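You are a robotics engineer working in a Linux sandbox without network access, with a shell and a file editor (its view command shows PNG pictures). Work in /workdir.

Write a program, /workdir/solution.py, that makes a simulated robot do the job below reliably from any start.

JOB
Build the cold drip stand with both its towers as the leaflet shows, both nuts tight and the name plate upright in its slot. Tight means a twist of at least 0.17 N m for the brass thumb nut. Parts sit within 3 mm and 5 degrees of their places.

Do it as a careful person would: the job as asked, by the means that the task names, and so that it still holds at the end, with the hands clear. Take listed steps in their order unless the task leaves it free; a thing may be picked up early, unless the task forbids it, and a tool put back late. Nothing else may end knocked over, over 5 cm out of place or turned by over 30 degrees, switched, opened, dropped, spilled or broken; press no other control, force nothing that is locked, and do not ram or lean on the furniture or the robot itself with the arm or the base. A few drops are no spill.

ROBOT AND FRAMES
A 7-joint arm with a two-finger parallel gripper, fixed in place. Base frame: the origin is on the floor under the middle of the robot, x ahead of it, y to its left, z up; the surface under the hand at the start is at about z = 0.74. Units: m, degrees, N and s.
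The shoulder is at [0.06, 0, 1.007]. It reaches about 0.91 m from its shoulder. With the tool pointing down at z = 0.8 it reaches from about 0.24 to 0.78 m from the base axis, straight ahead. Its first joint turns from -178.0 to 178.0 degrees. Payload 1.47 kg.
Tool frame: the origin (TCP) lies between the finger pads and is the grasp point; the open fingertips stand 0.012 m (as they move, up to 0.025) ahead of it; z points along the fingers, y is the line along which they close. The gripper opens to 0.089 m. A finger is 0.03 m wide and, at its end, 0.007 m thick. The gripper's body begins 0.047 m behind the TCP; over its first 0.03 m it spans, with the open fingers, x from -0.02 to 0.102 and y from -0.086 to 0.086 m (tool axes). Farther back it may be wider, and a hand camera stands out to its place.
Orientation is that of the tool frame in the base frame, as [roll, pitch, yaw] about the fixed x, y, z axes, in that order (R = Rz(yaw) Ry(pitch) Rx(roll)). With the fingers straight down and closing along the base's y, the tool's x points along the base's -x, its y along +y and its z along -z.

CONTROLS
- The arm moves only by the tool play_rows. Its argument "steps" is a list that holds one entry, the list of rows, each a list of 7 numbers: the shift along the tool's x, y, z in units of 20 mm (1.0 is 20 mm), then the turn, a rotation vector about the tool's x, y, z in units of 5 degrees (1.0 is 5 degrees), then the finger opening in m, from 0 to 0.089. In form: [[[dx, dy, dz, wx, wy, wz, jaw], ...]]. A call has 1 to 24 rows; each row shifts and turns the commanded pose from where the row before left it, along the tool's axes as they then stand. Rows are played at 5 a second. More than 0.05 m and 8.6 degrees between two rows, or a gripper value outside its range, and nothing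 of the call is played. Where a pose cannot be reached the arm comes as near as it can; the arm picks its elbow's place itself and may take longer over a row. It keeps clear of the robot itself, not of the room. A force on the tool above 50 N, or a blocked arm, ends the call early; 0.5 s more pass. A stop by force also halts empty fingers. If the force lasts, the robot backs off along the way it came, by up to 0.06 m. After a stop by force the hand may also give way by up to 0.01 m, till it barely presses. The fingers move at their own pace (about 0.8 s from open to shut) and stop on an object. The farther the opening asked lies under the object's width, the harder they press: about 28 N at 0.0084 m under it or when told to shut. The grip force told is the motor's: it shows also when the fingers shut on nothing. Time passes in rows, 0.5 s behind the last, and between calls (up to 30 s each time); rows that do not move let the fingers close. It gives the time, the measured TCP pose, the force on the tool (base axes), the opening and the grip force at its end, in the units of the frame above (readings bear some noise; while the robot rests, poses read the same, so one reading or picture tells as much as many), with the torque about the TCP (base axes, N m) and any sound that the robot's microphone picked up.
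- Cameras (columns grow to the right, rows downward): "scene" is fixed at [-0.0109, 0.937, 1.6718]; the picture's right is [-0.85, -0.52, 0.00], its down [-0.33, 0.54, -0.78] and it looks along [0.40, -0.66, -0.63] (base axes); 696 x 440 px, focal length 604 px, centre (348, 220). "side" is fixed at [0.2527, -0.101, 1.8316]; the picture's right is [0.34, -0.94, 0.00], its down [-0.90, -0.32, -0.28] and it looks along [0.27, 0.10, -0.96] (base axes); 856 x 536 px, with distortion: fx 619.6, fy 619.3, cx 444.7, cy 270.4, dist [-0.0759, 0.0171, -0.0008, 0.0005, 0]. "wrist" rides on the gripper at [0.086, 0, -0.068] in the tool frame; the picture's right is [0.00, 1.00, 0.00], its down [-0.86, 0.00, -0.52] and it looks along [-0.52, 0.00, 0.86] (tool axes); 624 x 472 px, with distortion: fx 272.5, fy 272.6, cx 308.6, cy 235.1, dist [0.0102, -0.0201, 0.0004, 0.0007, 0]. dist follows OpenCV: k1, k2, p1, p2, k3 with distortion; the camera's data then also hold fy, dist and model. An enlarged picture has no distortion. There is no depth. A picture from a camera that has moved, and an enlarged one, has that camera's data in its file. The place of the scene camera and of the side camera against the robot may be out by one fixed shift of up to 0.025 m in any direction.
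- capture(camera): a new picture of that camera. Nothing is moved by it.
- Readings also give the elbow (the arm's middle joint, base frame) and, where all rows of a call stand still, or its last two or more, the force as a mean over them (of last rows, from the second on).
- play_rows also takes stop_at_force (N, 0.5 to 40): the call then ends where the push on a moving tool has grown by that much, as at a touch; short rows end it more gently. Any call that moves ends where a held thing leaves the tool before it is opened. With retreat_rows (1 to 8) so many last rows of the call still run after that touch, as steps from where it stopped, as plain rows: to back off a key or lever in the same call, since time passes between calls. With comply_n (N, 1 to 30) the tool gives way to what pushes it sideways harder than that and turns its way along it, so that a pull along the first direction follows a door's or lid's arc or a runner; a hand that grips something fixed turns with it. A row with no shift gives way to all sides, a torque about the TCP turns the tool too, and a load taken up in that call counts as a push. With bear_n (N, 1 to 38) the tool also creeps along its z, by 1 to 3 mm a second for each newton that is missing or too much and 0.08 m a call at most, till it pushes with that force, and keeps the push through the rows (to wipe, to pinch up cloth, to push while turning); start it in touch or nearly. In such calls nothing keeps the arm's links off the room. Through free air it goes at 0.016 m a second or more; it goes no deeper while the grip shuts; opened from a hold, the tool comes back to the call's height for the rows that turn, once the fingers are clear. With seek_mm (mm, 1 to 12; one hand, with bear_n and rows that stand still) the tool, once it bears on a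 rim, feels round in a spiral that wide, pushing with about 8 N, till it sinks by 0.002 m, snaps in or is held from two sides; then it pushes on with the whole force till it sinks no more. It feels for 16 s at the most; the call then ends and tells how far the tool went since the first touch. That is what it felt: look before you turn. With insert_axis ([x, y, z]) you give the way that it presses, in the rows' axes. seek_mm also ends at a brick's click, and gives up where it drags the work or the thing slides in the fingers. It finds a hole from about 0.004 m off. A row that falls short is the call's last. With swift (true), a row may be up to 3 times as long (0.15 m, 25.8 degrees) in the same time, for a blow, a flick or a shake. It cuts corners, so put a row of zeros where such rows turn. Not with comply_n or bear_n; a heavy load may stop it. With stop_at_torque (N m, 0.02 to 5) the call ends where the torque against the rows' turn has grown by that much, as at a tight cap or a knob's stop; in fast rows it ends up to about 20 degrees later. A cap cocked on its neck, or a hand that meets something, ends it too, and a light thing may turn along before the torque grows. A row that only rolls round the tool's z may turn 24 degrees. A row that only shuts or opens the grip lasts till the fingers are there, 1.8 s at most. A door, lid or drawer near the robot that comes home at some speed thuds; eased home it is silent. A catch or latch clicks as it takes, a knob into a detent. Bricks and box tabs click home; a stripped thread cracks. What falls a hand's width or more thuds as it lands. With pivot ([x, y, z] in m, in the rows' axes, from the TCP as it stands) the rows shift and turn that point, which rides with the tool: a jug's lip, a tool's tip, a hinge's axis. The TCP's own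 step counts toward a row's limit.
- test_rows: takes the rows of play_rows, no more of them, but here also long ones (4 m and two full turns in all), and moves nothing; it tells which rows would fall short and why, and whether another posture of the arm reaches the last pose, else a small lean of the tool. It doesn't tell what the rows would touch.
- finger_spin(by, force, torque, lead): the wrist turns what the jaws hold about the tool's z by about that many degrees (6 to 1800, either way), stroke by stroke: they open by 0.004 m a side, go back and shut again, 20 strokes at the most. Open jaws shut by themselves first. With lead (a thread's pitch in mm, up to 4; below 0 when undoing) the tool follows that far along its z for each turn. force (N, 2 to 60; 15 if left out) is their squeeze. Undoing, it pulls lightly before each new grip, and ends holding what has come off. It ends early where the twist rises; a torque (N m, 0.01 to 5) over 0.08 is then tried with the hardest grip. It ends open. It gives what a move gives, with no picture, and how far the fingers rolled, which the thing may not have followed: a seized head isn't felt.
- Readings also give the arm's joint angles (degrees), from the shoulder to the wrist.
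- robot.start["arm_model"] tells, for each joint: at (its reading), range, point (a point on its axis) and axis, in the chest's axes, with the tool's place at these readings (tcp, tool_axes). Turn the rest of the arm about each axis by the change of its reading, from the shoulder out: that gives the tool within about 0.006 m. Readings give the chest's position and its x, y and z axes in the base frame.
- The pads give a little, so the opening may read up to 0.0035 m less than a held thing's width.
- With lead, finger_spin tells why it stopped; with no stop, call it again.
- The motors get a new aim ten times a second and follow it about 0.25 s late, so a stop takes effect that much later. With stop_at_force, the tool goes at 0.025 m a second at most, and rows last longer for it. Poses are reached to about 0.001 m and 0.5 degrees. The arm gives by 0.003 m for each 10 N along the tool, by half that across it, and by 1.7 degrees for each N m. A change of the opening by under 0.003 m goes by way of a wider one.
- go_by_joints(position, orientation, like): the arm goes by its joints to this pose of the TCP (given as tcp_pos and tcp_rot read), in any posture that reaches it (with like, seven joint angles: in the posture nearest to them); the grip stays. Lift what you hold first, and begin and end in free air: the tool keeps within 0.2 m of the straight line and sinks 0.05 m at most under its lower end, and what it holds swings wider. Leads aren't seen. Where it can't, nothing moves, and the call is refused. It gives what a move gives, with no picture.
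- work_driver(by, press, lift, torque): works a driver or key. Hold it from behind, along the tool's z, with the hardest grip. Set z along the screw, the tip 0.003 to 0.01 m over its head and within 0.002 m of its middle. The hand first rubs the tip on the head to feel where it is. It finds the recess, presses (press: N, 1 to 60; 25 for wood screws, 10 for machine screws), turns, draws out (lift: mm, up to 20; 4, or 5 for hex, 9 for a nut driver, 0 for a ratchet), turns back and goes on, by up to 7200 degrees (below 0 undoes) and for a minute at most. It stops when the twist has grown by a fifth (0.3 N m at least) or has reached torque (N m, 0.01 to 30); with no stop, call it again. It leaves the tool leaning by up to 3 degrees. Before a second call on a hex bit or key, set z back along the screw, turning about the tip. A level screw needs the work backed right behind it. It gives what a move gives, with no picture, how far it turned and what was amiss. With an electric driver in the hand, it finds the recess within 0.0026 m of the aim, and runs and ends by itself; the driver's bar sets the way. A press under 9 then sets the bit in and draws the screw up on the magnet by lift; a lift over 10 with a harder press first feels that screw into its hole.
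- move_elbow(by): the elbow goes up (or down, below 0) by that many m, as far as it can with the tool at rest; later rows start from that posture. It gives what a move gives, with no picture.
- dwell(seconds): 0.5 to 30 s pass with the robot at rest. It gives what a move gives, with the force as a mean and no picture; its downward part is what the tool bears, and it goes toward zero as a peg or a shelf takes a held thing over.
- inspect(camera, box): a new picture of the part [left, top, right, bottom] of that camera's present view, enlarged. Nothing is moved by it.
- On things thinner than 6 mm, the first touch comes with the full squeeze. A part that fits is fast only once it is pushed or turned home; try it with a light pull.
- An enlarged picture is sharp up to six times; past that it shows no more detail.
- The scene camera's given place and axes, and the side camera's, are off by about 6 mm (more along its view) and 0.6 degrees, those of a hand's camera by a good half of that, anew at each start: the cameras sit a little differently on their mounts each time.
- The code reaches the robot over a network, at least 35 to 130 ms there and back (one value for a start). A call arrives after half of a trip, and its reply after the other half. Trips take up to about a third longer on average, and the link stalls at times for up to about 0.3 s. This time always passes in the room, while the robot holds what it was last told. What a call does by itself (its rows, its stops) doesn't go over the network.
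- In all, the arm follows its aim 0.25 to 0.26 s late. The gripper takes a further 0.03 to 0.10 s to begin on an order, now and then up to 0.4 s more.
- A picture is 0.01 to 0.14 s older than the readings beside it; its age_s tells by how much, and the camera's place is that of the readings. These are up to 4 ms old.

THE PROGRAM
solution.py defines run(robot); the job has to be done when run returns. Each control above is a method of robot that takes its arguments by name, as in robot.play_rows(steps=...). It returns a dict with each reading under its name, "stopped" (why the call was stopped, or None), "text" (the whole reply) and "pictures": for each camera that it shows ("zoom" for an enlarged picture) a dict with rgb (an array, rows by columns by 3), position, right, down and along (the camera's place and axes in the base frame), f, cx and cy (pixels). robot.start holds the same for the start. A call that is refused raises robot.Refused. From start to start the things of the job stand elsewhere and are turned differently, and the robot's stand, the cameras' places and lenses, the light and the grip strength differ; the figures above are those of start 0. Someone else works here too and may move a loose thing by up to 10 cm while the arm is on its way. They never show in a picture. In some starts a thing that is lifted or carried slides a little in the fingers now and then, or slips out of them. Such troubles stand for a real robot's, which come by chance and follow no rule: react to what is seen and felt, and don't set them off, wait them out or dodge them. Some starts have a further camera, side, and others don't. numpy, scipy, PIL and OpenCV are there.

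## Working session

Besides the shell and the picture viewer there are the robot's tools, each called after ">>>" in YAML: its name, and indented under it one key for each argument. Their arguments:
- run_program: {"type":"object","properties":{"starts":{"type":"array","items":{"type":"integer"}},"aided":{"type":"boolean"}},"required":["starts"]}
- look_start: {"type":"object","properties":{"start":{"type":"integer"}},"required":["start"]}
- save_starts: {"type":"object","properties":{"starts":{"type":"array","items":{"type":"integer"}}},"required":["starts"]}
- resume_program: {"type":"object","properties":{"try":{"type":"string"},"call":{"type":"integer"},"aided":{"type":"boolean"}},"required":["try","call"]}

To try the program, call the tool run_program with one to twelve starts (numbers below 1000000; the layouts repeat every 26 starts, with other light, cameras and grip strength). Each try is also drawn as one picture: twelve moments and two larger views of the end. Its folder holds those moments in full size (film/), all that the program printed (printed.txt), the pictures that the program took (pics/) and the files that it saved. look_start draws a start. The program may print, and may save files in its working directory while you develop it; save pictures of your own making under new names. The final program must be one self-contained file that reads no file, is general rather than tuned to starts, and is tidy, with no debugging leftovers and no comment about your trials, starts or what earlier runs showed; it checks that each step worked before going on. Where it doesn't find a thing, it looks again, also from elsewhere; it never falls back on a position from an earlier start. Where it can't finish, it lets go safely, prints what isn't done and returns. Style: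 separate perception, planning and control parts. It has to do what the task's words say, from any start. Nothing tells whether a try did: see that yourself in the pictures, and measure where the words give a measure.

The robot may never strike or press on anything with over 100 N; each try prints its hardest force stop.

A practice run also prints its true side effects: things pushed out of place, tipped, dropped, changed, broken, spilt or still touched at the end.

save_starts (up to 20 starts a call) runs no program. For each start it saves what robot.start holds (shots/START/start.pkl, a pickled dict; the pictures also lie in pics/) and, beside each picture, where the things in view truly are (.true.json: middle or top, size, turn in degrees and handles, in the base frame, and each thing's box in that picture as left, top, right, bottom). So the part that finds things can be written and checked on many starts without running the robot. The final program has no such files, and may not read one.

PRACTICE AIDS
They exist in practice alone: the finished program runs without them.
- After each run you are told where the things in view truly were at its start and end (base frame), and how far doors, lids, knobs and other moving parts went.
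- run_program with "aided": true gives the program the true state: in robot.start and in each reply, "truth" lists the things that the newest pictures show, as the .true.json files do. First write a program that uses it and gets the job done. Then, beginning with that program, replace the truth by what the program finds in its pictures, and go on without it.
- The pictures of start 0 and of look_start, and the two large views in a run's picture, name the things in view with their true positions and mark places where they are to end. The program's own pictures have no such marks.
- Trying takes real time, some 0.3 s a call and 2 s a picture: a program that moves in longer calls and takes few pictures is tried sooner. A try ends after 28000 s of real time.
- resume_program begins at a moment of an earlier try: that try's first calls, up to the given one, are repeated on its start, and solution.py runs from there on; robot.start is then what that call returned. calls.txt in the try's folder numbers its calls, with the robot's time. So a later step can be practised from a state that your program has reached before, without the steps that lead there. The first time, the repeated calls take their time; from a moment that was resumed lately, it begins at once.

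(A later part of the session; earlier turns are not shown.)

>>> run_program:
  starts: [150,142,9,14,11,23]
  aided: true

```text
start 150: the program ran to its end; ended at 1131 s after 709 calls; force stops 0; side effects: none; picture: runs/040_start150/film.png
truly, at the start (base frame, m): amber carafe middle [0.177, 0.581, 0.777], turned 135.0 degrees; wooden column middle [0.116, 0.449, 0.788], turned -6.0 degrees; clear brew glass middle [0.38, 0.704, 0.774], turned 147.0 degrees; steel filter basket middle [0.167, 0.313, 0.762], turned 88.0 degrees; white spreader disc middle [0.041, 0.602, 0.748], turned -143.0 degrees; black drip valve middle [0.272, 0.476, 0.754], turned 8.0 degrees; blue water tank middle [0.227, 0.72, 0.769], turned -83.0 degrees; wooden tank lid middle [0.329, 0.557, 0.752], turned 30.0 degrees; amber carafe middle [0.662, 0.268, 0.777], turned -126.0 degrees; wooden column middle [0.566, 0.397, 0.788], turned -50.0 degrees; clear brew glass middle [0.766, 0.05, 0.774], turned 144.0 degrees; steel filter basket middle [0.488, 0.109, 0.762], turned -73.0 degrees; white spreader disc middle [0.6, -0.005, 0.748], turned -93.0 degrees; black drip valve middle [0.433, 0.04, 0.754], turned -37.0 degrees; blue water tank middle [0.648, 0.142, 0.769], turned 147.0 degrees; wooden tank lid middle [0.834, 0.289, 0.752], turned -147.0 degrees
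truly, at the end (base frame, m): amber carafe middle [0.488, 0.314, 0.801], turned -75.0 degrees; wooden column middle [0.534, 0.268, 0.812], turned -35.0 degrees; clear brew glass middle [0.427, 0.375, 0.886], turned 106.0 degrees; steel filter basket middle [0.427, 0.375, 0.906], turned 56.0 degrees; white spreader disc middle [0.427, 0.375, 0.916], turned 169.0 degrees; black drip valve middle [0.427, 0.376, 0.935], turned -52.0 degrees; blue water tank middle [0.488, 0.314, 0.971], turned 156.0 degrees; wooden tank lid middle [0.329, 0.557, 0.752], turned 30.0 degrees; amber carafe middle [0.428, 0.375, 0.801], turned 74.0 degrees; wooden column middle [0.381, 0.42, 0.812], turned -50.0 degrees; clear brew glass middle [0.488, 0.314, 0.886], turned 99.0 degrees; steel filter basket middle [0.488, 0.315, 0.906], turned -34.0 degrees; white spreader disc middle [0.489, 0.315, 0.916], turned -101.0 degrees; black drip valve middle [0.488, 0.315, 0.935], turned 3.0 degrees; blue water tank middle [0.427, 0.375, 0.971], turned -101.0 degrees; wooden tank lid middle [0.834, 0.289, 0.752], turned -147.0 degrees
ver.
   set_jaw     t1125 n1 [ 487.7  314.  1038.4] err [-0.  -0.5 -0.5] F [-0.3, -0.1, 0.2] w 80.4/0 J3 -2 J5 0 J6 77 J7 81  
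   rise        t1128 n12 [ 486.6  315.4 1088.2] err [-1.1  1.1 -0.5] F [0.1, 0.1, -0.3] w 80.4/0 J3 -2 J5 0 J6 86 J7 81  
   travel      t1131 n12 [ 306.8  218.7 1119. ] err [ 0.1 -0.5 -1. ] F [0.5, 0.7, 0.6] w 80.4/0 J3 -4 J5 -2 J6 89 J7 2  
Not done: tank lid, tank lid
====================================================================================================================================================================================================================================================================================================================================================================================================================================================================================================================================================================================================================================================================================================================================================================================================================================================================================================================================================================================================================================================================================================================================================================================================================================================================================================================================================================================================================================================================================================================================================================================================================================================================================================================================================================================================================================================================================================================================================================================================================================================================================================================================================================================

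start 142: the program ran to its end; ended at 1244 s after 726 calls; force stops 0; side effects: none; picture: runs/040_start142/film.png
truly, at the start (base frame, m): amber carafe middle [0.177, 0.595, 0.777], turned -121.0 degrees; wooden column middle [-0.062, 0.53, 0.788], turned -121.0 degrees; clear brew glass middle [0.063, 0.442, 0.774], turned -142.0 degrees; steel filter basket middle [0.288, 0.642, 0.762], turned -31.0 degrees; white spreader disc middle [0.439, 0.503, 0.748], turned 79.0 degrees; black drip valve middle [-0.098, 0.622, 0.754], turned 134.0 degrees; blue water tank middle [0.256, 0.761, 0.769], turned -124.0 degrees; wooden tank lid middle [0.094, 0.638, 0.752], turned -133.0 degrees; amber carafe middle [0.542, 0.225, 0.777], turned -142.0 degrees; wooden column middle [0.621, 0.375, 0.788], turned 89.0 degrees; clear brew glass middle [0.694, 0.177, 0.774], turned -44.0 degrees; steel filter basket middle [0.525, 0.106, 0.762], turned 24.0 degrees; white spreader disc middle [0.506, 0.334, 0.748], turned -12.0 degrees; black drip valve middle [0.366, 0.21, 0.754], turned 37.0 degrees; blue water tank middle [0.413, 0.114, 0.769], turned -44.0 degrees; wooden tank lid middle [0.43, 0.26, 0.752], turned 33.0 degrees
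truly, at the end (base frame, m): amber carafe middle [0.322, 0.481, 0.801], turned 38.0 degrees; wooden column middle [0.275, 0.527, 0.812], turned -169.0 degrees; clear brew glass middle [0.321, 0.481, 0.886], turned 175.0 degrees; steel filter basket middle [0.321, 0.481, 0.906], turned -11.0 degrees; white spreader disc middle [0.322, 0.482, 0.916], turned 79.0 degrees; black drip valve middle [0.382, 0.421, 0.935], turned -50.0 degrees; blue water tank middle [0.321, 0.481, 0.971], turned 146.0 degrees; wooden tank lid middle [0.094, 0.638, 0.752], turned -133.0 degrees; amber carafe middle [0.382, 0.421, 0.801], turned 79.0 degrees; wooden column middle [0.428, 0.374, 0.812], turned 113.0 degrees; clear brew glass middle [0.382, 0.42, 0.886], turned 6.0 degrees; steel filter basket middle [0.382, 0.421, 0.906], turned 62.0 degrees; white spreader disc middle [0.381, 0.42, 0.916], turned 113.0 degrees; black drip valve middle [0.321, 0.481, 0.935], turned 107.0 degrees; blue water tank middle [0.382, 0.42, 0.971], turned 80.0 degrees; wooden tank lid middle [0.43, 0.26, 0.752], turned 33.0 degrees
r.
   set_jaw     t1238 n1 [ 381.6  420.1 1039. ] err [-0.1 -0.1 -0.2] F [0.6, 0.4, -0.5] w 80.3/0 J3 2 J5 -0 J6 77 J7 97  
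   rise        t1241 n12 [ 381.5  420.4 1088.3] err [-0.1  0.3 -0.8] F [-0.9, -0.2, 0.5] w 80.3/0 J3 2 J5 -0 J6 85 J7 98  
   travel      t1244 n14 [ 242.7  271.9 1120.2] err [-0.9 -2.3  0.2] F [-0.5, -0.4, 0.3] w 80.3/0 J3 -2 J5 -1 J6 90 J7 1  
Not done: tank lid, tank lid
====================================================================================================================================================================================================================================================================================================================================================================================================================================================================================================================================================================================================================================================================================================================================================================================================================================================================================================================================================================================================================================================================================================================================================================================================================================================================================================================================================================================================================================================================================================================================================================================================================================================================================================================================================================================================================================================================================================================================================================================================================================================================================================================================================================================

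start 9: the program ran to its end; ended at 1046 s after 661 calls; force stops 0; side effects: none; picture: runs/040_start9/film.png
truly, at the start (base frame, m): amber carafe middle [0.726, -0.13, 0.777], turned 49.0 degrees; wooden column middle [0.762, -0.26, 0.788], turned 33.0 degrees; clear brew glass middle [0.574, 0.08, 0.774], turned 65.0 degrees; steel filter basket middle [0.66, 0.123, 0.762], turned 151.0 degrees; white spreader disc middle [0.581, -0.386, 0.748], turned -115.0 degrees; black drip valve middle [0.855, 0.024, 0.754], turned 165.0 degrees; blue water tank middle [0.868, -0.244, 0.769], turned -162.0 degrees; wooden tank lid middle [0.629, -0.154, 0.752], turned 49.0 degrees; amber carafe middle [0.291, -0.687, 0.777], turned 137.0 degrees; wooden column middle [0.285, -0.329, 0.788], turned -35.0 degrees; clear brew glass middle [0.217, -0.477, 0.774], turned 169.0 degrees; steel filter basket middle [0.644, -0.315, 0.762], turned -59.0 degrees; white spreader disc middle [0.39, -0.575, 0.748], turned 110.0 degrees; black drip valve middle [0.164, -0.362, 0.754], turned 0.0 degrees; blue water tank middle [0.342, -0.487, 0.769], turned 144.0 degrees; wooden tank lid middle [0.487, -0.456, 0.752], turned 37.0 degrees
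truly, at the end (base frame, m): amber carafe middle [0.516, -0.286, 0.801], turned -173.0 degrees; wooden column middle [0.409, -0.392, 0.812], turned -69.0 degrees; clear brew glass middle [0.455, -0.347, 0.886], turned 24.0 degrees; steel filter basket middle [0.455, -0.346, 0.906], turned 114.0 degrees; white spreader disc middle [0.515, -0.286, 0.916], turned -117.0 degrees; black drip valve middle [0.454, -0.346, 0.935], turned -155.0 degrees; blue water tank middle [0.453, -0.346, 0.971], turned 98.0 degrees; wooden tank lid middle [0.629, -0.154, 0.752], turned 49.0 degrees; amber carafe middle [0.455, -0.347, 0.801], turned -103.0 degrees; wooden column middle [0.562, -0.239, 0.812], turned -22.0 degrees; clear brew glass middle [0.516, -0.287, 0.886], turned -171.0 degrees; steel filter basket middle [0.516, -0.286, 0.906], turned -120.0 degrees; white spreader disc middle [0.455, -0.346, 0.916], turned 12.0 degrees; black drip valve middle [0.516, -0.285, 0.935], turned 30.0 degrees; blue water tank middle [0.516, -0.284, 0.971], turned 98.0 degrees; wooden tank lid middle [0.465, -0.506, 0.752], turned 33.0 degrees
 6 J6 86 J7 89  
   travel      t1042 n5 [ 436.5 -331.4 1139.1] err [ 0.9 -1.4 -0.9] F [-1.1, -0.9, -0.3] w 79.4/0 J3 -34 J5 4 J6 93 J7 90  
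    straighten [-11.4, 7.9, -33.6, 80.5, 4.4, 92.7, 90.4] [-38.7, 6.6, -3.0, 80.7, 0.5, 92.5, 93.2] 1042.9
   travel      t1046 n14 [ 323.4 -202.3 1120.3] err [ 1.3 -1.8  0.3] F [0.4, 0.1, -0.1] w 79.4/0 J3 -5 J5 -2 J6 90 J7 2  
Not done: tank lid, tank lid
====================================================================================================================================================================================================================================================================================================================================================================================================================================================================================================================================================================================================================================================================================================================================================================================================================================================================================================================================================================================================================================================================================================================================================================================================================================================================================================================================================================================================================================================================================================================================================================================================================================================================================================================================================================================================================================================================================================================================================================================================================================================================================================================================================================================

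start 14: the program ran to its end; ended at 994 s after 606 calls; force stops 0; side effects: none; picture: runs/040_start14/film.png
truly, at the start (base frame, m): amber carafe middle [0.342, 0.286, 0.777], turned 34.0 degrees; wooden column middle [0.34, 0.37, 0.788], turned 175.0 degrees; clear brew glass middle [0.41, 0.536, 0.774], turned -147.0 degrees; steel filter basket middle [0.547, 0.581, 0.762], turned 81.0 degrees; white spreader disc middle [0.611, 0.416, 0.748], turned 32.0 degrees; black drip valve middle [0.284, 0.443, 0.754], turned -105.0 degrees; blue water tank middle [0.511, 0.429, 0.769], turned 175.0 degrees; wooden tank lid middle [0.544, 0.31, 0.752], turned 102.0 degrees; amber carafe middle [0.643, -0.167, 0.777], turned -17.0 degrees; wooden column middle [0.333, -0.227, 0.788], turned 71.0 degrees; clear brew glass middle [0.481, -0.284, 0.774], turned 125.0 degrees; steel filter basket middle [0.3, 0.033, 0.762], turned -39.0 degrees; white spreader disc middle [0.575, 0.04, 0.748], turned -83.0 degrees; black drip valve middle [0.243, -0.189, 0.754], turned -78.0 degrees; blue water tank middle [0.357, -0.066, 0.769], turned -42.0 degrees; wooden tank lid middle [0.527, -0.099, 0.752], turned 149.0 degrees
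truly, at the end (base frame, m): amber carafe middle [0.466, 0.162, 0.801], turned 4.0 degrees; wooden column middle [0.466, 0.228, 0.812], turned 135.0 degrees; clear brew glass middle [0.467, 0.164, 0.886], turned 154.0 degrees; steel filter basket middle [0.467, 0.077, 0.906], turned 122.0 degrees; white spreader disc middle [0.468, 0.163, 0.916], turned -11.0 degrees; black drip valve middle [0.467, 0.163, 0.935], turned -155.0 degrees; blue water tank middle [0.466, 0.164, 0.971], turned 135.0 degrees; wooden tank lid middle [0.583, 0.325, 0.752], turned 101.0 degrees; amber carafe middle [0.466, 0.077, 0.801], turned -157.0 degrees; wooden column middle [0.466, 0.012, 0.812], turned 141.0 degrees; clear brew glass middle [0.467, 0.078, 0.886], turned -175.0 degrees; steel filter basket middle [0.467, 0.164, 0.906], turned 147.0 degrees; black drip valve middle [0.467, 0.077, 0.935], turned -9.0 degrees; blue water tank middle [0.466, 0.077, 0.971], turned 123.0 degrees; wooden tank lid middle [0.527, -0.099, 0.752], turned 149.0 degrees; wooden bridge middle [0.466, 0.12, 0.866], turned -90.0 degrees
st over.
   set_jaw     t987 n1 [ 464.6   76.3 1038. ] err [-1.  -0.9 -0.7] F [0.5, 0.0, -0.1] w 80.4/0 J3 17 J5 4 J6 74 J7 97  
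   rise        t990 n12 [ 466.    76.9 1089. ] err [ 0.6 -0.1  0.5] F [0.3, 0.4, -0.7] w 80.4/0 J3 16 J5 4 J6 82 J7 97  
   travel      t994 n15 [ 380.9   79.6 1120.3] err [ 0.9 -1.1  0.3] F [0.0, -0.7, 0.0] w 80.4/0 J3 3 J5 1 J6 90 J7 -2  
Not done: tank lid, tank lid
====================================================================================================================================================================================================================================================================================================================================================================================================================================================================================================================================================================================================================================================================================================================================================================================================================================================================================================================================================================================================================================================================================================================================================================================================================================================================================================================================================================================================================================================================================================================================================================================================================================================================================================================================================================================================================================================================================================================================================================================================================================================================================================================================================================================

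start 11: the program ran to its end; ended at 1086 s after 653 calls; force stops 0; side effects: none; picture: runs/040_start11/film.png
truly, at the start (base frame, m): amber carafe middle [0.641, 0.384, 0.777], turned 10.0 degrees; wooden column middle [0.368, 0.205, 0.788], turned -32.0 degrees; clear brew glass middle [0.608, 0.549, 0.774], turned 12.0 degrees; steel filter basket middle [0.411, 0.394, 0.762], turned 6.0 degrees; white spreader disc middle [0.423, 0.292, 0.748], turned 6.0 degrees; black drip valve middle [0.304, 0.545, 0.754], turned -152.0 degrees; blue water tank middle [0.611, 0.256, 0.769], turned -159.0 degrees; wooden tank lid middle [0.466, 0.501, 0.752], turned -70.0 degrees; amber carafe middle [0.649, -0.351, 0.777], turned 145.0 degrees; wooden column middle [0.652, 0.089, 0.788], turned -164.0 degrees; clear brew glass middle [0.782, -0.217, 0.774], turned -66.0 degrees; steel filter basket middle [0.551, -0.138, 0.762], turned -133.0 degrees; white spreader disc middle [0.262, -0.096, 0.748], turned 54.0 degrees; black drip valve middle [0.393, -0.104, 0.754], turned 120.0 degrees; blue water tank middle [0.464, -0.251, 0.769], turned 79.0 degrees; wooden tank lid middle [0.329, -0.261, 0.752], turned -41.0 degrees
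truly, at the end (base frame, m): amber carafe middle [0.516, 0.028, 0.801], turned 100.0 degrees; wooden column middle [0.517, 0.178, 0.812], turned -67.0 degrees; clear brew glass middle [0.517, 0.028, 0.886], turned 53.0 degrees; steel filter basket middle [0.517, 0.027, 0.906], turned 147.0 degrees; white spreader disc middle [0.517, 0.114, 0.916], turned -6.0 degrees; black drip valve middle [0.517, 0.028, 0.935], turned 158.0 degrees; blue water tank middle [0.517, 0.114, 0.971], turned 169.0 degrees; wooden tank lid middle [0.466, 0.501, 0.752], turned -70.0 degrees; amber carafe middle [0.517, 0.113, 0.801], turned -4.0 degrees; wooden column middle [0.516, -0.038, 0.812], turned -156.0 degrees; clear brew glass middle [0.517, 0.114, 0.886], turned 45.0 degrees; steel filter basket middle [0.518, 0.113, 0.906], turned -142.0 degrees; white spreader disc middle [0.518, 0.027, 0.916], turned 146.0 degrees; black drip valve middle [0.517, 0.113, 0.935], turned 141.0 degrees; blue water tank middle [0.517, 0.028, 0.971], turned -144.0 degrees; wooden tank lid middle [0.329, -0.261, 0.752], turned -41.0 degrees
 set_jaw     t1079 n1 [ 516.2   27.4 1039.2] err [-0.4 -0.2  0.1] F [-0.2, -0.9, -0.8] w 79.8/0 J3 -16 J5 -1 J6 74 J7 94  
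   rise        t1082 n12 [ 516.5   27.2 1088.6] err [ 0.  -0.3 -0.6] F [0.3, 0.1, 0.8] w 79.8/0 J3 -16 J5 -1 J6 82 J7 94  
   travel      t1086 n14 [ 388.3   40.5 1119.4] err [ 0.8 -0.2 -0.6] F [-0.3, 0.1, 0.2] w 79.8/0 J3 -18 J5 -9 J6 90 J7 10  
Not done: tank lid, tank lid
====================================================================================================================================================================================================================================================================================================================================================================================================================================================================================================================================================================================================================================================================================================================================================================================================================================================================================================================================================================================================================================================================================================================================================================================================================================================================================================================================================================================================================================================================================================================================================================================================================================================================================================================================================================================================================================================================================================================================================================================================================================================================================================================================================================================

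start 23: the program ran to its end; ended at 1124 s after 689 calls; force stops 0; side effects: none; picture: runs/040_start23/film.png
truly, at the start (base frame, m): amber carafe middle [0.092, 0.736, 0.777], turned 142.0 degrees; wooden column middle [0.504, 0.493, 0.788], turned 114.0 degrees; clear brew glass middle [0.036, 0.444, 0.774], turned -95.0 degrees; steel filter basket middle [-0.002, 0.555, 0.762], turned 13.0 degrees; white spreader disc middle [0.223, 0.483, 0.748], turned -129.0 degrees; black drip valve middle [0.281, 0.194, 0.754], turned 154.0 degrees; blue water tank middle [0.1, 0.61, 0.769], turned -20.0 degrees; wooden tank lid middle [0.349, 0.624, 0.752], turned -144.0 degrees; amber carafe middle [0.689, 0.051, 0.777], turned -144.0 degrees; wooden column middle [0.481, 0.124, 0.788], turned 94.0 degrees; clear brew glass middle [0.769, 0.229, 0.774], turned -89.0 degrees; steel filter basket middle [0.546, 0.17, 0.762], turned -70.0 degrees; white spreader disc middle [0.641, 0.317, 0.748], turned -94.0 degrees; black drip valve middle [0.663, 0.2, 0.754], turned 156.0 degrees; blue water tank middle [0.452, 0.043, 0.769], turned 165.0 degrees; wooden tank lid middle [0.551, -0.021, 0.752], turned 63.0 degrees
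truly, at the end (base frame, m): amber carafe middle [0.452, 0.35, 0.801], turned -168.0 degrees; wooden column middle [0.346, 0.456, 0.812], turned 111.0 degrees; clear brew glass middle [0.392, 0.411, 0.886], turned -155.0 degrees; steel filter basket middle [0.453, 0.351, 0.906], turned -53.0 degrees; white spreader disc middle [0.392, 0.411, 0.916], turned -123.0 degrees; black drip valve middle [0.391, 0.411, 0.935], turned 155.0 degrees; blue water tank middle [0.391, 0.411, 0.971], turned -59.0 degrees; wooden tank lid middle [0.349, 0.624, 0.752], turned -144.0 degrees; amber carafe middle [0.392, 0.41, 0.801], turned -101.0 degrees; wooden column middle [0.499, 0.303, 0.812], turned 134.0 degrees; clear brew glass middle [0.454, 0.35, 0.886], turned -146.0 degrees; steel filter basket middle [0.392, 0.411, 0.906], turned -50.0 degrees; white spreader disc middle [0.452, 0.351, 0.916], turned -168.0 degrees; black drip valve middle [0.452, 0.35, 0.935], turned -172.0 degrees; blue water tank middle [0.453, 0.35, 0.971], turned -45.0 degrees; wooden tank lid middle [0.551, -0.021, 0.752], turned 63.0 degrees
   set_jaw     t1117 n1 [ 452.1  349.4 1038.6] err [-0.4 -0.3 -0.2] F [-1.0, 0.2, 0.4] w 80.7/0 J3 17 J5 -3 J6 77 J7 -91  
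   rise        t1120 n12 [ 452.1  350.7 1088.3] err [-0.3  1.1 -0.5] F [0.2, -0.3, 0.2] w 80.7/0 J3 17 J5 -3 J6 85 J7 -91  
   travel      t1124 n14 [ 288.   239.4 1119.2] err [-0.   0.9 -0.8] F [1.1, 0.1, -0.1] w 80.7/0 J3 18 J5 9 J6 90 J7 -10  
Not done: tank lid, tank lid
====================================================================================================================================================================================================================================================================================================================================================================================================================================================================================================================================================================================================================================================================================================================================================================================================================================================================================================================================================================================================================================================================================================================================================================================================================================================================================================================================================================================================================================================================================================================================================================================================================================================================================================================================================================================================================================================================================================================================================================================================================================================================================================================================================================================
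```

```bash
cd /workdir; cp solution_v7.py solution.py; for s in 150 142 9 14 11 23; do echo "--- $s"; grep -E "^(TIP|LAID|Looking|Stopped|  move|  drag|    lying|stock|    straighten|    disc)" runs/040_start$s/printed.txt | cut -c1-130 | sed -n '/TIP OUT/,$p'; done
```

```text
--- 150
TIP OUT
    lying spreader disc [147.1 479.1 766.1] 0.37/174 [168. 481. 748.] | -
    lying filter basket [147.1 479.1 766.1] 0.73/83 [146. 480. 766.] | -
    straighten [49.6, 4.3, 32.0, 84.1, -2.4, 92.2, -88.1] [69.0, 3.8, 11.3, 84.1, -0.8, 92.2, -89.3] 444.6
    straighten [90.3, -14.9, -23.7, 102.5, -5.7, 91.2, 98.6] [59.7, -13.4, 1.6, 102.5, 0.7, 91.0, 92.7] 482.6
    straighten [32.1, 8.4, -39.5, 80.6, 5.5, 92.6, -3.8] [-2.0, 6.8, -1.0, 80.5, 0.2, 92.4, 0.0] 502.6
    straighten [52.5, 2.0, 34.2, 86.3, -1.1, 92.0, 1.0] [79.7, 1.8, 6.2, 86.3, -0.1, 92.0, 0.3] 546.1
    lying spreader disc [ 95.6 474.3 748.5] 0.92/138 [ 95. 477. 750.]
    lying filter basket [ 95.6 474.3 748.5] 0.18/180 [ 98. 480. 762.] | -
    lying filter basket [246.9 326.9 762. ] 0.72/83 [255. 324. 766.] | -
stock 9 missing []
TIPPED
  move filter basket [274. 313. 763.] tilt 83 [  0.38  62.05  86.81 -28.    -0.  ] -> [ 0.38 56.78 92.37 55.   -0.  ]
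    straighten [73.5, -14.2, -13.9, 102.9, -3.2, 90.8, -89.3] [56.5, -13.7, 0.2, 102.8, 0.3, 90.8, -92.6] 607.6
Looking again: the spreader disc slipped out of the fingers.
    lying spreader disc [164.8 573.9 748.5] 0.88/0 [166. 574. 748.]
    lying spreader disc [ 95.6 474.3 748.5] 0.92/138 [ 95. 477. 750.]
stock 8 missing []
    disc -0.4
  move spreader disc [ 91. 474. 757.] tilt 138 [  0.48  85.85 -49.59 -28.    -0.  ] -> [  0.51  85.04 -92.57  52.    -0.  ]
Looking again: the spreader disc slipped out of the fingers.
    straighten [33.2, 8.2, -40.5, 81.0, 5.2, 92.8, -3.7] [-1.6, 6.5, -1.5, 81.0, 0.0, 92.7, 0.0] 776.8
    straighten [52.0, 4.6, 33.5, 84.0, -2.5, 92.0, 1.8] [70.0, 4.0, 14.2, 83.9, -0.9, 92.0, 0.7] 819.3
    lying spreader disc [114.9 485.9 748.5] 0.94/173 [113. 487. 749.]
stock 7 missing []
  move spreader disc [112. 488. 758.] tilt 173 [   0.49   83.66 -152.3   -28.     -0.  ] -> [  0.54  88.41 -92.56  52.    -0.  ]
  move spreader disc [106. 533. 757.] tilt 138 [  0.54  84.52 -88.57 -28.    -0.  ] -> [  0.54  88.3  -92.45  52.    -0.  ]
    disc -0.8
LAID water tank [659.13 144.18 773.36] tilt 44
    straighten [23.3, 8.6, 72.2, 84.7, -8.3, 92.3, 6.3] [81.8, 3.2, 7.3, 84.7, -0.5, 91.9, 0.7] 973.2
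    straighten [37.6, 9.3, -45.8, 80.0, 6.5, 93.5, -4.7] [-2.1, 7.0, -0.9, 79.7, 0.1, 93.5, 0.0] 985.9
    lying water tank [661.  141.4 768. ] 0.75/44 [662. 144. 773.] | -
stock 4 missing []
  move water tank [662. 164. 753.] tilt 44 [   0.61   11.72 -102.39  -28.     -0.  ] -> [  0.62  14.43 -90.86  16.    -0.  ]
  move water tank [227. 720. 740.] tilt 0 [ 0.74 76.92  0.   10.   -0.  ] -> [ 0.68 76.19  0.   10.   -0.  ]
Stopped: test over.
--- 142
TIP OUT
    lying spreader disc [576.3 321.8 766.1] 0.58/180 [597. 297. 749.] | -
    lying filter basket [576.3 321.8 766.1] 0.62/83 [581. 330. 766.] | -
    straighten [58.5, 7.6, -33.9, 80.7, 4.3, 92.9, 87.2] [30.9, 6.4, -3.1, 80.7, 0.3, 92.9, 90.0] 592.8
    lying spreader disc [604.9 289.  748.5] 0.90/138 [604. 291. 750.]
    lying filter basket [604.9 289.  748.5] 0.08/180 [603. 298. 762.] | -
    lying filter basket [629.5 156.6 762. ] 0.70/83 [629. 164. 766.] | -
stock 8 missing []
TIPPED
  move filter basket [624. 185. 763.] tilt 83 [  0.59  14.06 -89.36 -28.    -0.  ] -> [  0.59  17.31 -91.52  55.    -0.  ]
    straighten [45.3, 7.4, -31.1, 80.6, 3.7, 92.9, 88.8] [25.1, 6.6, -8.6, 80.6, 0.8, 92.8, 90.7] 662.2
Looking again: the filter basket isn't where it was.
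    straighten [60.7, 8.8, 41.7, 79.8, -5.7, 93.3, 4.0] [93.8, 6.9, 4.1, 79.7, -0.2, 93.2, 0.1] 682.7
    straighten [52.4, -8.5, -39.3, 95.6, -5.3, 90.8, 4.7] [9.3, -6.4, -0.5, 95.6, 0.0, 90.6, 0.2] 694.9
    lying filter basket [636.8  91.3 762. ] 0.96/0 [637.  92. 762.]
    lying spreader disc [604.9 289.  748.5] 0.90/138 [604. 291. 750.]
stock 8 missing []
  move spreader disc [608. 287. 757.] tilt 138 [  0.62  28.04 108.38 -28.    -0.  ] -> [ 0.62 26.94 92.12 52.   -0.  ]
    straighten [-7.8, 7.9, 38.6, 80.9, -5.0, 92.9, -88.9] [25.3, 6.5, 1.5, 80.7, 0.0, 92.9, -92.5] 803.1
    disc -0.7
Looking again: the drip valve slipped out of the fingers.
    straighten [40.6, 7.4, 31.4, 81.0, -3.7, 92.6, -76.6] [67.0, 6.6, 2.1, 80.7, -0.1, 92.7, -79.2] 871.0
    straighten [47.8, 7.9, -30.5, 80.0, 4.2, 93.1, -3.0] [20.4, 7.0, 0.3, 79.9, 0.1, 93.0, -0.1] 891.2
    lying drip valve [ 89.3 565.1 754.5] 0.75/180 [ 89. 567. 755.] | -
stock 5 missing []
  move drip valve [ 89. 567. 769.] tilt 180 [  0.57  87.1  -48.68   0.     0.  ] -> [ 0.52 82.84 90.   -0.   -0.  ]
    straighten [52.7, 8.4, 38.7, 80.2, -5.5, 93.1, -86.2] [85.9, 6.8, 1.3, 80.0, -0.3, 93.1, -90.0] 941.6
  move drip valve [125. 519. 769.] tilt 180 [   0.52   82.68 -116.15  -15.     -0.  ] -> [  0.48  85.69 -91.82  65.    -0.  ]
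  move drip valve [ 91. 481. 768.] tilt 90 [  0.48  83.85 -90.05 -28.    -0.  ] -> [  0.52  84.61 -91.76  62.    -0.  ]
    straighten [78.9, 7.1, -29.1, 81.0, 3.4, 92.8, 94.8] [52.4, 6.4, 0.2, 80.9, -0.1, 92.7, 97.4] 1035.4
LAID water tank [433.47 131.73 773.36] tilt 44
    straighten [35.6, -13.7, -14.8, 102.2, -3.2, 91.1, -67.9] [18.2, -13.1, -0.1, 102.3, 0.2, 91.0, -71.0] 1060.4
    straighten [61.2, 8.0, 40.8, 80.8, -5.2, 93.0, 3.7] [92.7, 6.6, 5.5, 80.4, -0.4, 93.1, 0.3] 1072.0
    straighten [53.6, -8.2, -40.3, 95.2, -5.4, 91.1, 4.7] [8.2, -6.3, 0.7, 95.5, 0.0, 90.6, 0.1] 1084.2
    straighten [52.8, 7.6, 34.2, 80.7, -4.1, 92.9, 2.7] [80.7, 6.5, 3.1, 80.6, -0.2, 92.8, -0.1] 1103.6
    lying water tank [430.8 130.  768. ] 0.76/44 [432. 131. 773.]
stock 4 missing []
  move water tank [256. 761. 740.] tilt 0 [  0.78  75.63 -30.09  25.    -0.  ] -> [  0.67  77.39 -30.18  25.    -0.  ]
    straighten [60.8, -17.2, -33.5, 102.9, -9.5, 91.5, -81.0] [16.5, -13.9, 2.4, 103.2, 0.5, 90.5, -90.6] 1151.6
  move water tank [433. 152. 752.] tilt 44 [   0.39   16.88 -109.08  -28.     -0.  ] -> [  0.46  21.57 -91.16  16.    -0.  ]
Stopped: test over.
--- 9
TIP OUT
    lying spreader disc [ 221.9 -495.8  766.1] 0.41/138 [ 190. -517.  750.] | -
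    lying filter basket [ 221.9 -495.8  766.1] 0.68/83 [ 224. -489.  766.] | -
    straighten [-97.2, -16.3, 33.4, 101.9, 9.1, 91.9, -101.4] [-53.7, -13.0, -2.1, 102.0, -0.1, 91.1, -92.6] 593.4
    straighten [-44.8, 8.1, -36.0, 80.0, 4.9, 93.1, 86.3] [-72.8, 6.7, -4.4, 80.1, 0.5, 93.0, 89.4] 648.7
    lying spreader disc [ 182.6 -515.8  748.5] 0.92/138 [ 185. -512.  750.]
    lying filter basket [ 182.6 -515.8  748.5] 0.14/180 [ 190. -513.  762.] | -
    lying filter basket [ 278.4 -301.2  762. ] 0.69/83 [ 287. -297.  766.] | -
stock 8 missing []
TIPPED
  move filter basket [ 304. -284.  763.] tilt 83 [  0.37 -55.8  -87.66 -28.    -0.  ] -> [  0.45 -63.92  92.    55.    -0.  ]
    straighten [-9.6, -7.1, -50.2, 93.6, -5.3, 91.0, -87.9] [-60.7, -4.5, -3.3, 93.8, 0.0, 90.6, -92.2] 718.3
  move spreader disc [ 181. -515.  757.] tilt 138 [  0.53 -76.31 111.6  -28.    -0.  ] -> [  0.52 -78.47  92.5   52.    -0.  ]
    disc -0.6
  move drip valve [855.  25. 740.] tilt 0 [ 0.79  1.83  0.   20.   -0.  ] -> [ 0.67  3.36  0.   20.   -0.  ]
LAID water tank [ 341.27 -492.31  773.36] tilt 44
    straighten [-26.0, 8.2, -38.5, 80.2, 5.1, 93.2, 86.5] [-57.0, 6.8, -3.7, 80.1, 0.6, 93.1, 89.8] 941.1
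    lying water tank [ 339.6 -496.5  768. ] 0.74/44 [ 341. -495.  773.] | -
stock 4 missing []
  move water tank [ 360. -490.  753.] tilt 44 [   0.56  -62.25 -104.05  -28.     -0.  ] -> [  0.57 -61.31  90.94  16.    -0.  ]
  move water tank [ 868. -244.  740.] tilt 0 [  0.84 -16.73 -15.08  38.    -0.  ] -> [  0.67  -8.33 -15.17  38.    -0.  ]
Stopped: test over.
    straighten [-11.4, 7.9, -33.6, 80.5, 4.4, 92.7, 90.4] [-38.7, 6.6, -3.0, 80.7, 0.5, 92.5, 93.2] 1042.9
--- 14
TIP OUT
    straighten [-114.1, -12.4, 118.1, 80.3, 10.6, 93.7, 86.7] [11.0, 6.5, 2.3, 80.7, -0.6, 92.7, 94.8] 440.1
    lying spreader disc [599.6  93.8 766.1] 0.51/144 [598. 120. 754.] | -
    lying filter basket [599.6  93.8 766.1] 0.68/83 [603.  91. 766.] | 0.21/81 [627.  77. 766.]
    straighten [1.6, 7.7, -34.0, 80.6, 4.5, 93.1, -3.0] [-27.0, 6.4, -2.1, 80.6, 0.4, 93.0, -0.1] 516.8
    straighten [12.9, 7.2, 34.5, 81.3, -4.0, 92.5, 2.7] [42.6, 6.0, 1.5, 81.4, -0.1, 92.2, -0.1] 533.5
    straighten [32.8, 9.9, -46.8, 79.3, 7.2, 94.0, 85.0] [-5.9, 7.2, -2.2, 79.3, 0.0, 93.6, 90.2] 572.8
    lying spreader disc [619.8 -80.7 748.5] 0.31/138 [625. -92. 750.] | -
    lying filter basket [619.8 -80.7 748.5] 0.70/83 [620. -70. 766.] | -
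    lying spreader disc [613.9 124.4 748.5] 0.91/138 [608. 127. 750.]
stock 9 missing []
TIPPED
  move filter basket [623. -48. 763.] tilt 83 [  0.56  -9.2  -88.59 -28.    -0.  ] -> [  0.59 -12.53  91.52  55.    -0.  ]
    straighten [-37.7, 7.2, 27.7, 81.0, -3.4, 92.7, -89.3] [-20.2, 6.3, 8.3, 81.2, -0.9, 92.6, -91.0] 643.9
    disc -0.9
  move spreader disc [613. 125. 757.] tilt 138 [  0.57  12.72 145.07  15.    -0.  ] -> [ 0.56 12.43 90.65 15.   -0.  ]
  move spreader disc [603. 120. 757.] tilt 138 [  0.56  12.96  90.18 -28.    -0.  ] -> [  0.55  13.45 -92.37  52.    -0.  ]
    disc -0.8
LAID water tank [420.98 -71.77 773.34] tilt 44
    straighten [42.2, -20.2, -43.4, 102.0, -13.4, 92.9, -58.9] [-11.8, -13.5, -0.9, 102.4, 0.0, 91.2, -71.2] 832.2
    straighten [25.5, 7.9, 40.8, 81.2, -5.3, 92.5, 3.5] [59.5, 6.3, 2.8, 81.1, -0.3, 92.4, 0.0] 842.6
    straighten [13.8, -22.2, -46.6, 102.0, -15.9, 93.6, 15.5] [-38.7, -13.7, -6.5, 102.8, -1.7, 90.8, 2.0] 855.1
    straighten [11.5, 7.6, 36.7, 81.3, -4.5, 92.5, 3.5] [42.6, 6.2, 2.1, 81.2, -0.1, 92.6, 0.3] 874.2
    lying water tank [418.6 -74.1 768. ] 0.77/44 [421. -72. 773.]
stock 4 missing []
    straighten [37.9, -18.8, -39.3, 102.7, -11.9, 92.0, -78.7] [-8.6, -13.7, -2.2, 103.1, -0.7, 90.6, -89.3] 920.8
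  move water tank [431. -55. 753.] tilt 44 [   0.36  -14.02 -107.71  -28.     -0.  ] -> [  0.38 -18.55 -91.38  16.    -0.  ]
Stopped: test over.
--- 11
TIP OUT
    straighten [35.9, 8.0, -37.4, 80.4, 5.1, 93.1, 86.3] [5.0, 6.6, -2.8, 80.5, 0.5, 93.0, 89.5] 598.4
    lying spreader disc [656.9  27.7 766.1] 0.34/138 [677.  27. 750.] | -
    lying filter basket [656.9  27.7 766.1] 0.73/83 [657.  28. 766.] | 0.24/80 [683.  28. 768.]
    straighten [10.1, 9.6, 50.9, 80.6, -7.5, 93.2, 5.6] [52.3, 6.4, 3.0, 80.7, -0.5, 92.8, 0.4] 655.0
    straighten [8.5, -15.5, -45.7, 98.9, -11.2, 92.0, 9.8] [-43.3, -9.8, -2.7, 99.0, -0.6, 91.0, 0.4] 667.5
    straighten [7.1, 7.7, 35.4, 80.7, -4.7, 92.8, 3.5] [36.7, 6.4, 2.4, 80.7, -0.8, 92.7, 0.6] 686.8
    straighten [33.0, 7.9, -34.9, 80.4, 4.6, 93.0, 86.8] [4.6, 6.6, -3.0, 80.4, 0.3, 93.0, 89.9] 710.4
    lying spreader disc [657.9  17.1 748.5] 0.89/138 [658.  19. 750.]
    lying filter basket [657.9  17.1 748.5] 0.13/180 [663.  24. 762.] | 0.22/79 [684.  17. 766.]
    lying filter basket [ 575.5 -164.   762. ] 0.72/83 [ 578. -161.  766.] | -
stock 8 missing []
TIPPED
  move filter basket [ 585. -140.  763.] tilt 83 [  0.54 -19.39 -88.45 -28.    -0.  ] -> [  0.56 -18.74  91.6   55.    -0.  ]
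  move spreader disc [658.  13. 757.] tilt 138 [  0.6    1.72  82.2  -28.    -0.  ] -> [ 0.6 -2.8 92.2 52.  -0. ]
    straighten [-30.3, 7.6, 30.2, 80.4, -3.6, 92.9, -89.8] [-5.0, 6.7, 2.0, 80.4, 0.0, 92.9, -92.4] 827.7
    disc -0.5
LAID water tank [ 458.34 -243.04  773.36] tilt 44
    straighten [15.6, 9.1, 44.6, 80.2, -6.5, 93.4, 4.7] [54.0, 7.0, 1.0, 79.9, -0.2, 93.3, 0.3] 927.7
    straighten [11.5, -16.1, -48.2, 98.7, -11.7, 92.1, 10.5] [-42.8, -9.7, -3.4, 98.9, -0.4, 90.9, 0.3] 940.2
    straighten [7.3, 7.5, 35.2, 81.0, -4.6, 92.7, 3.4] [37.7, 6.3, 1.3, 81.0, -0.3, 92.6, 0.3] 959.7
    lying water tank [ 453.4 -240.2  768. ] 0.77/44 [ 455. -238.  773.]
stock 4 missing []
  move water tank [ 472. -228.  752.] tilt 44 [   0.45  -33.18 -116.14  -28.     -0.  ] -> [  0.47 -30.32 -91.13  16.    -0.  ]
    straighten [6.8, -0.2, -36.8, 88.5, -0.2, 91.5, 91.8] [6.9, -0.2, -36.8, 88.5, -0.2, 91.5, 91.9] 1060.5
Stopped: test over.
--- 23
TIP OUT
    lying spreader disc [588.1 104.4 766.1] 0.35/180 [607. 104. 749.] | -
    lying filter basket [588.1 104.4 766.1] 0.72/83 [589. 104. 766.] | -
    straighten [-15.3, -4.4, 33.5, 92.4, 2.2, 91.4, -94.1] [6.3, -3.6, 13.1, 92.4, 0.6, 91.4, -92.8] 500.1
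    straighten [43.7, 11.1, 55.5, 79.9, -9.0, 93.7, 6.4] [89.4, 7.0, 2.4, 80.0, 0.0, 93.2, -0.1] 510.4
    straighten [41.8, 8.6, -46.8, 81.2, 6.2, 92.8, -4.5] [0.5, 6.2, -0.3, 81.1, -0.2, 92.6, 0.0] 523.0
    lying spreader disc [476.8 161.9 748.5] 0.35/180 [491. 174. 749.] | -
    lying filter basket [476.8 161.9 748.5] 0.69/83 [475. 173. 766.] | -
    lying spreader disc [598.8  84.1 748.5] 0.88/138 [594.  85. 750.]
stock 8 missing []
TIPPED
  move filter basket [467. 193. 763.] tilt 83 [  0.45  19.98 -88.62 -28.    -0.  ] -> [ 0.48 16.85 91.86 55.   -0.  ]
  move spreader disc [600.  86. 757.] tilt 138 [ 0.55  9.02 -6.08 -0.   -0.  ] -> [  0.53   8.69 -89.51   0.    -0.  ]
  move spreader disc [587.  79. 757.] tilt 138 [  0.53   9.07  90.12 -28.    -0.  ] -> [ 0.53  6.72 92.46 52.   -0.  ]
    straighten [56.3, 11.1, -55.3, 79.8, 9.0, 93.7, 82.8] [12.3, 7.2, -4.3, 79.5, 0.7, 93.4, 89.0] 673.5
    disc -0.6
    straighten [10.0, 7.7, 35.4, 80.6, -4.7, 92.9, -90.1] [35.3, 6.7, 7.1, 80.4, -1.0, 93.0, -92.7] 722.5
Looking again: the water tank slipped out of the fingers.
    straighten [58.1, 8.4, 37.8, 80.3, -5.1, 93.2, 3.8] [87.4, 7.0, 4.7, 80.1, -0.5, 93.2, 0.5] 796.0
    straighten [42.6, 9.4, -48.3, 80.6, 7.2, 93.0, -5.0] [1.1, 6.5, -1.1, 80.8, 0.2, 92.4, -0.1] 808.3
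    lying water tank [485.7 -22.  768. ] 0.68/90 [486. -18. 768.] | 0.64/90 [486. -18. 768.]
stock 4 missing []
  move water tank [472.   7. 768.] tilt 90 [  0.43  -3.32 -58.43 -28.    -0.  ] -> [ 0.53  7.44 91.73 62.   -0.  ]
Looking again: the water tank doesn't sit in its place.
    straighten [61.0, 7.7, 33.9, 80.8, -4.1, 92.5, 2.9] [87.5, 6.6, 4.2, 80.8, -0.2, 92.4, 0.2] 986.3
    straighten [40.3, 9.1, -45.7, 80.3, 6.5, 93.4, -4.8] [1.7, 6.6, -1.7, 80.4, 0.0, 93.0, -0.2] 998.7
    lying water tank [641.1 338.7 768. ] 0.72/90 [642. 339. 768.] | 0.20/81 [653. 345. 772.]
stock 3 missing []
  move water tank [621. 360. 768.] tilt 90 [  0.68  28.28 -73.18 -15.    -0.  ] -> [ 0.61 23.55 90.97 65.   -0.  ]
    straighten [-37.3, 17.7, 75.2, 80.3, -17.0, 94.8, -79.1] [20.0, 6.6, 3.9, 80.8, -0.3, 92.7, -90.7] 1097.7
Stopped: test over.
```

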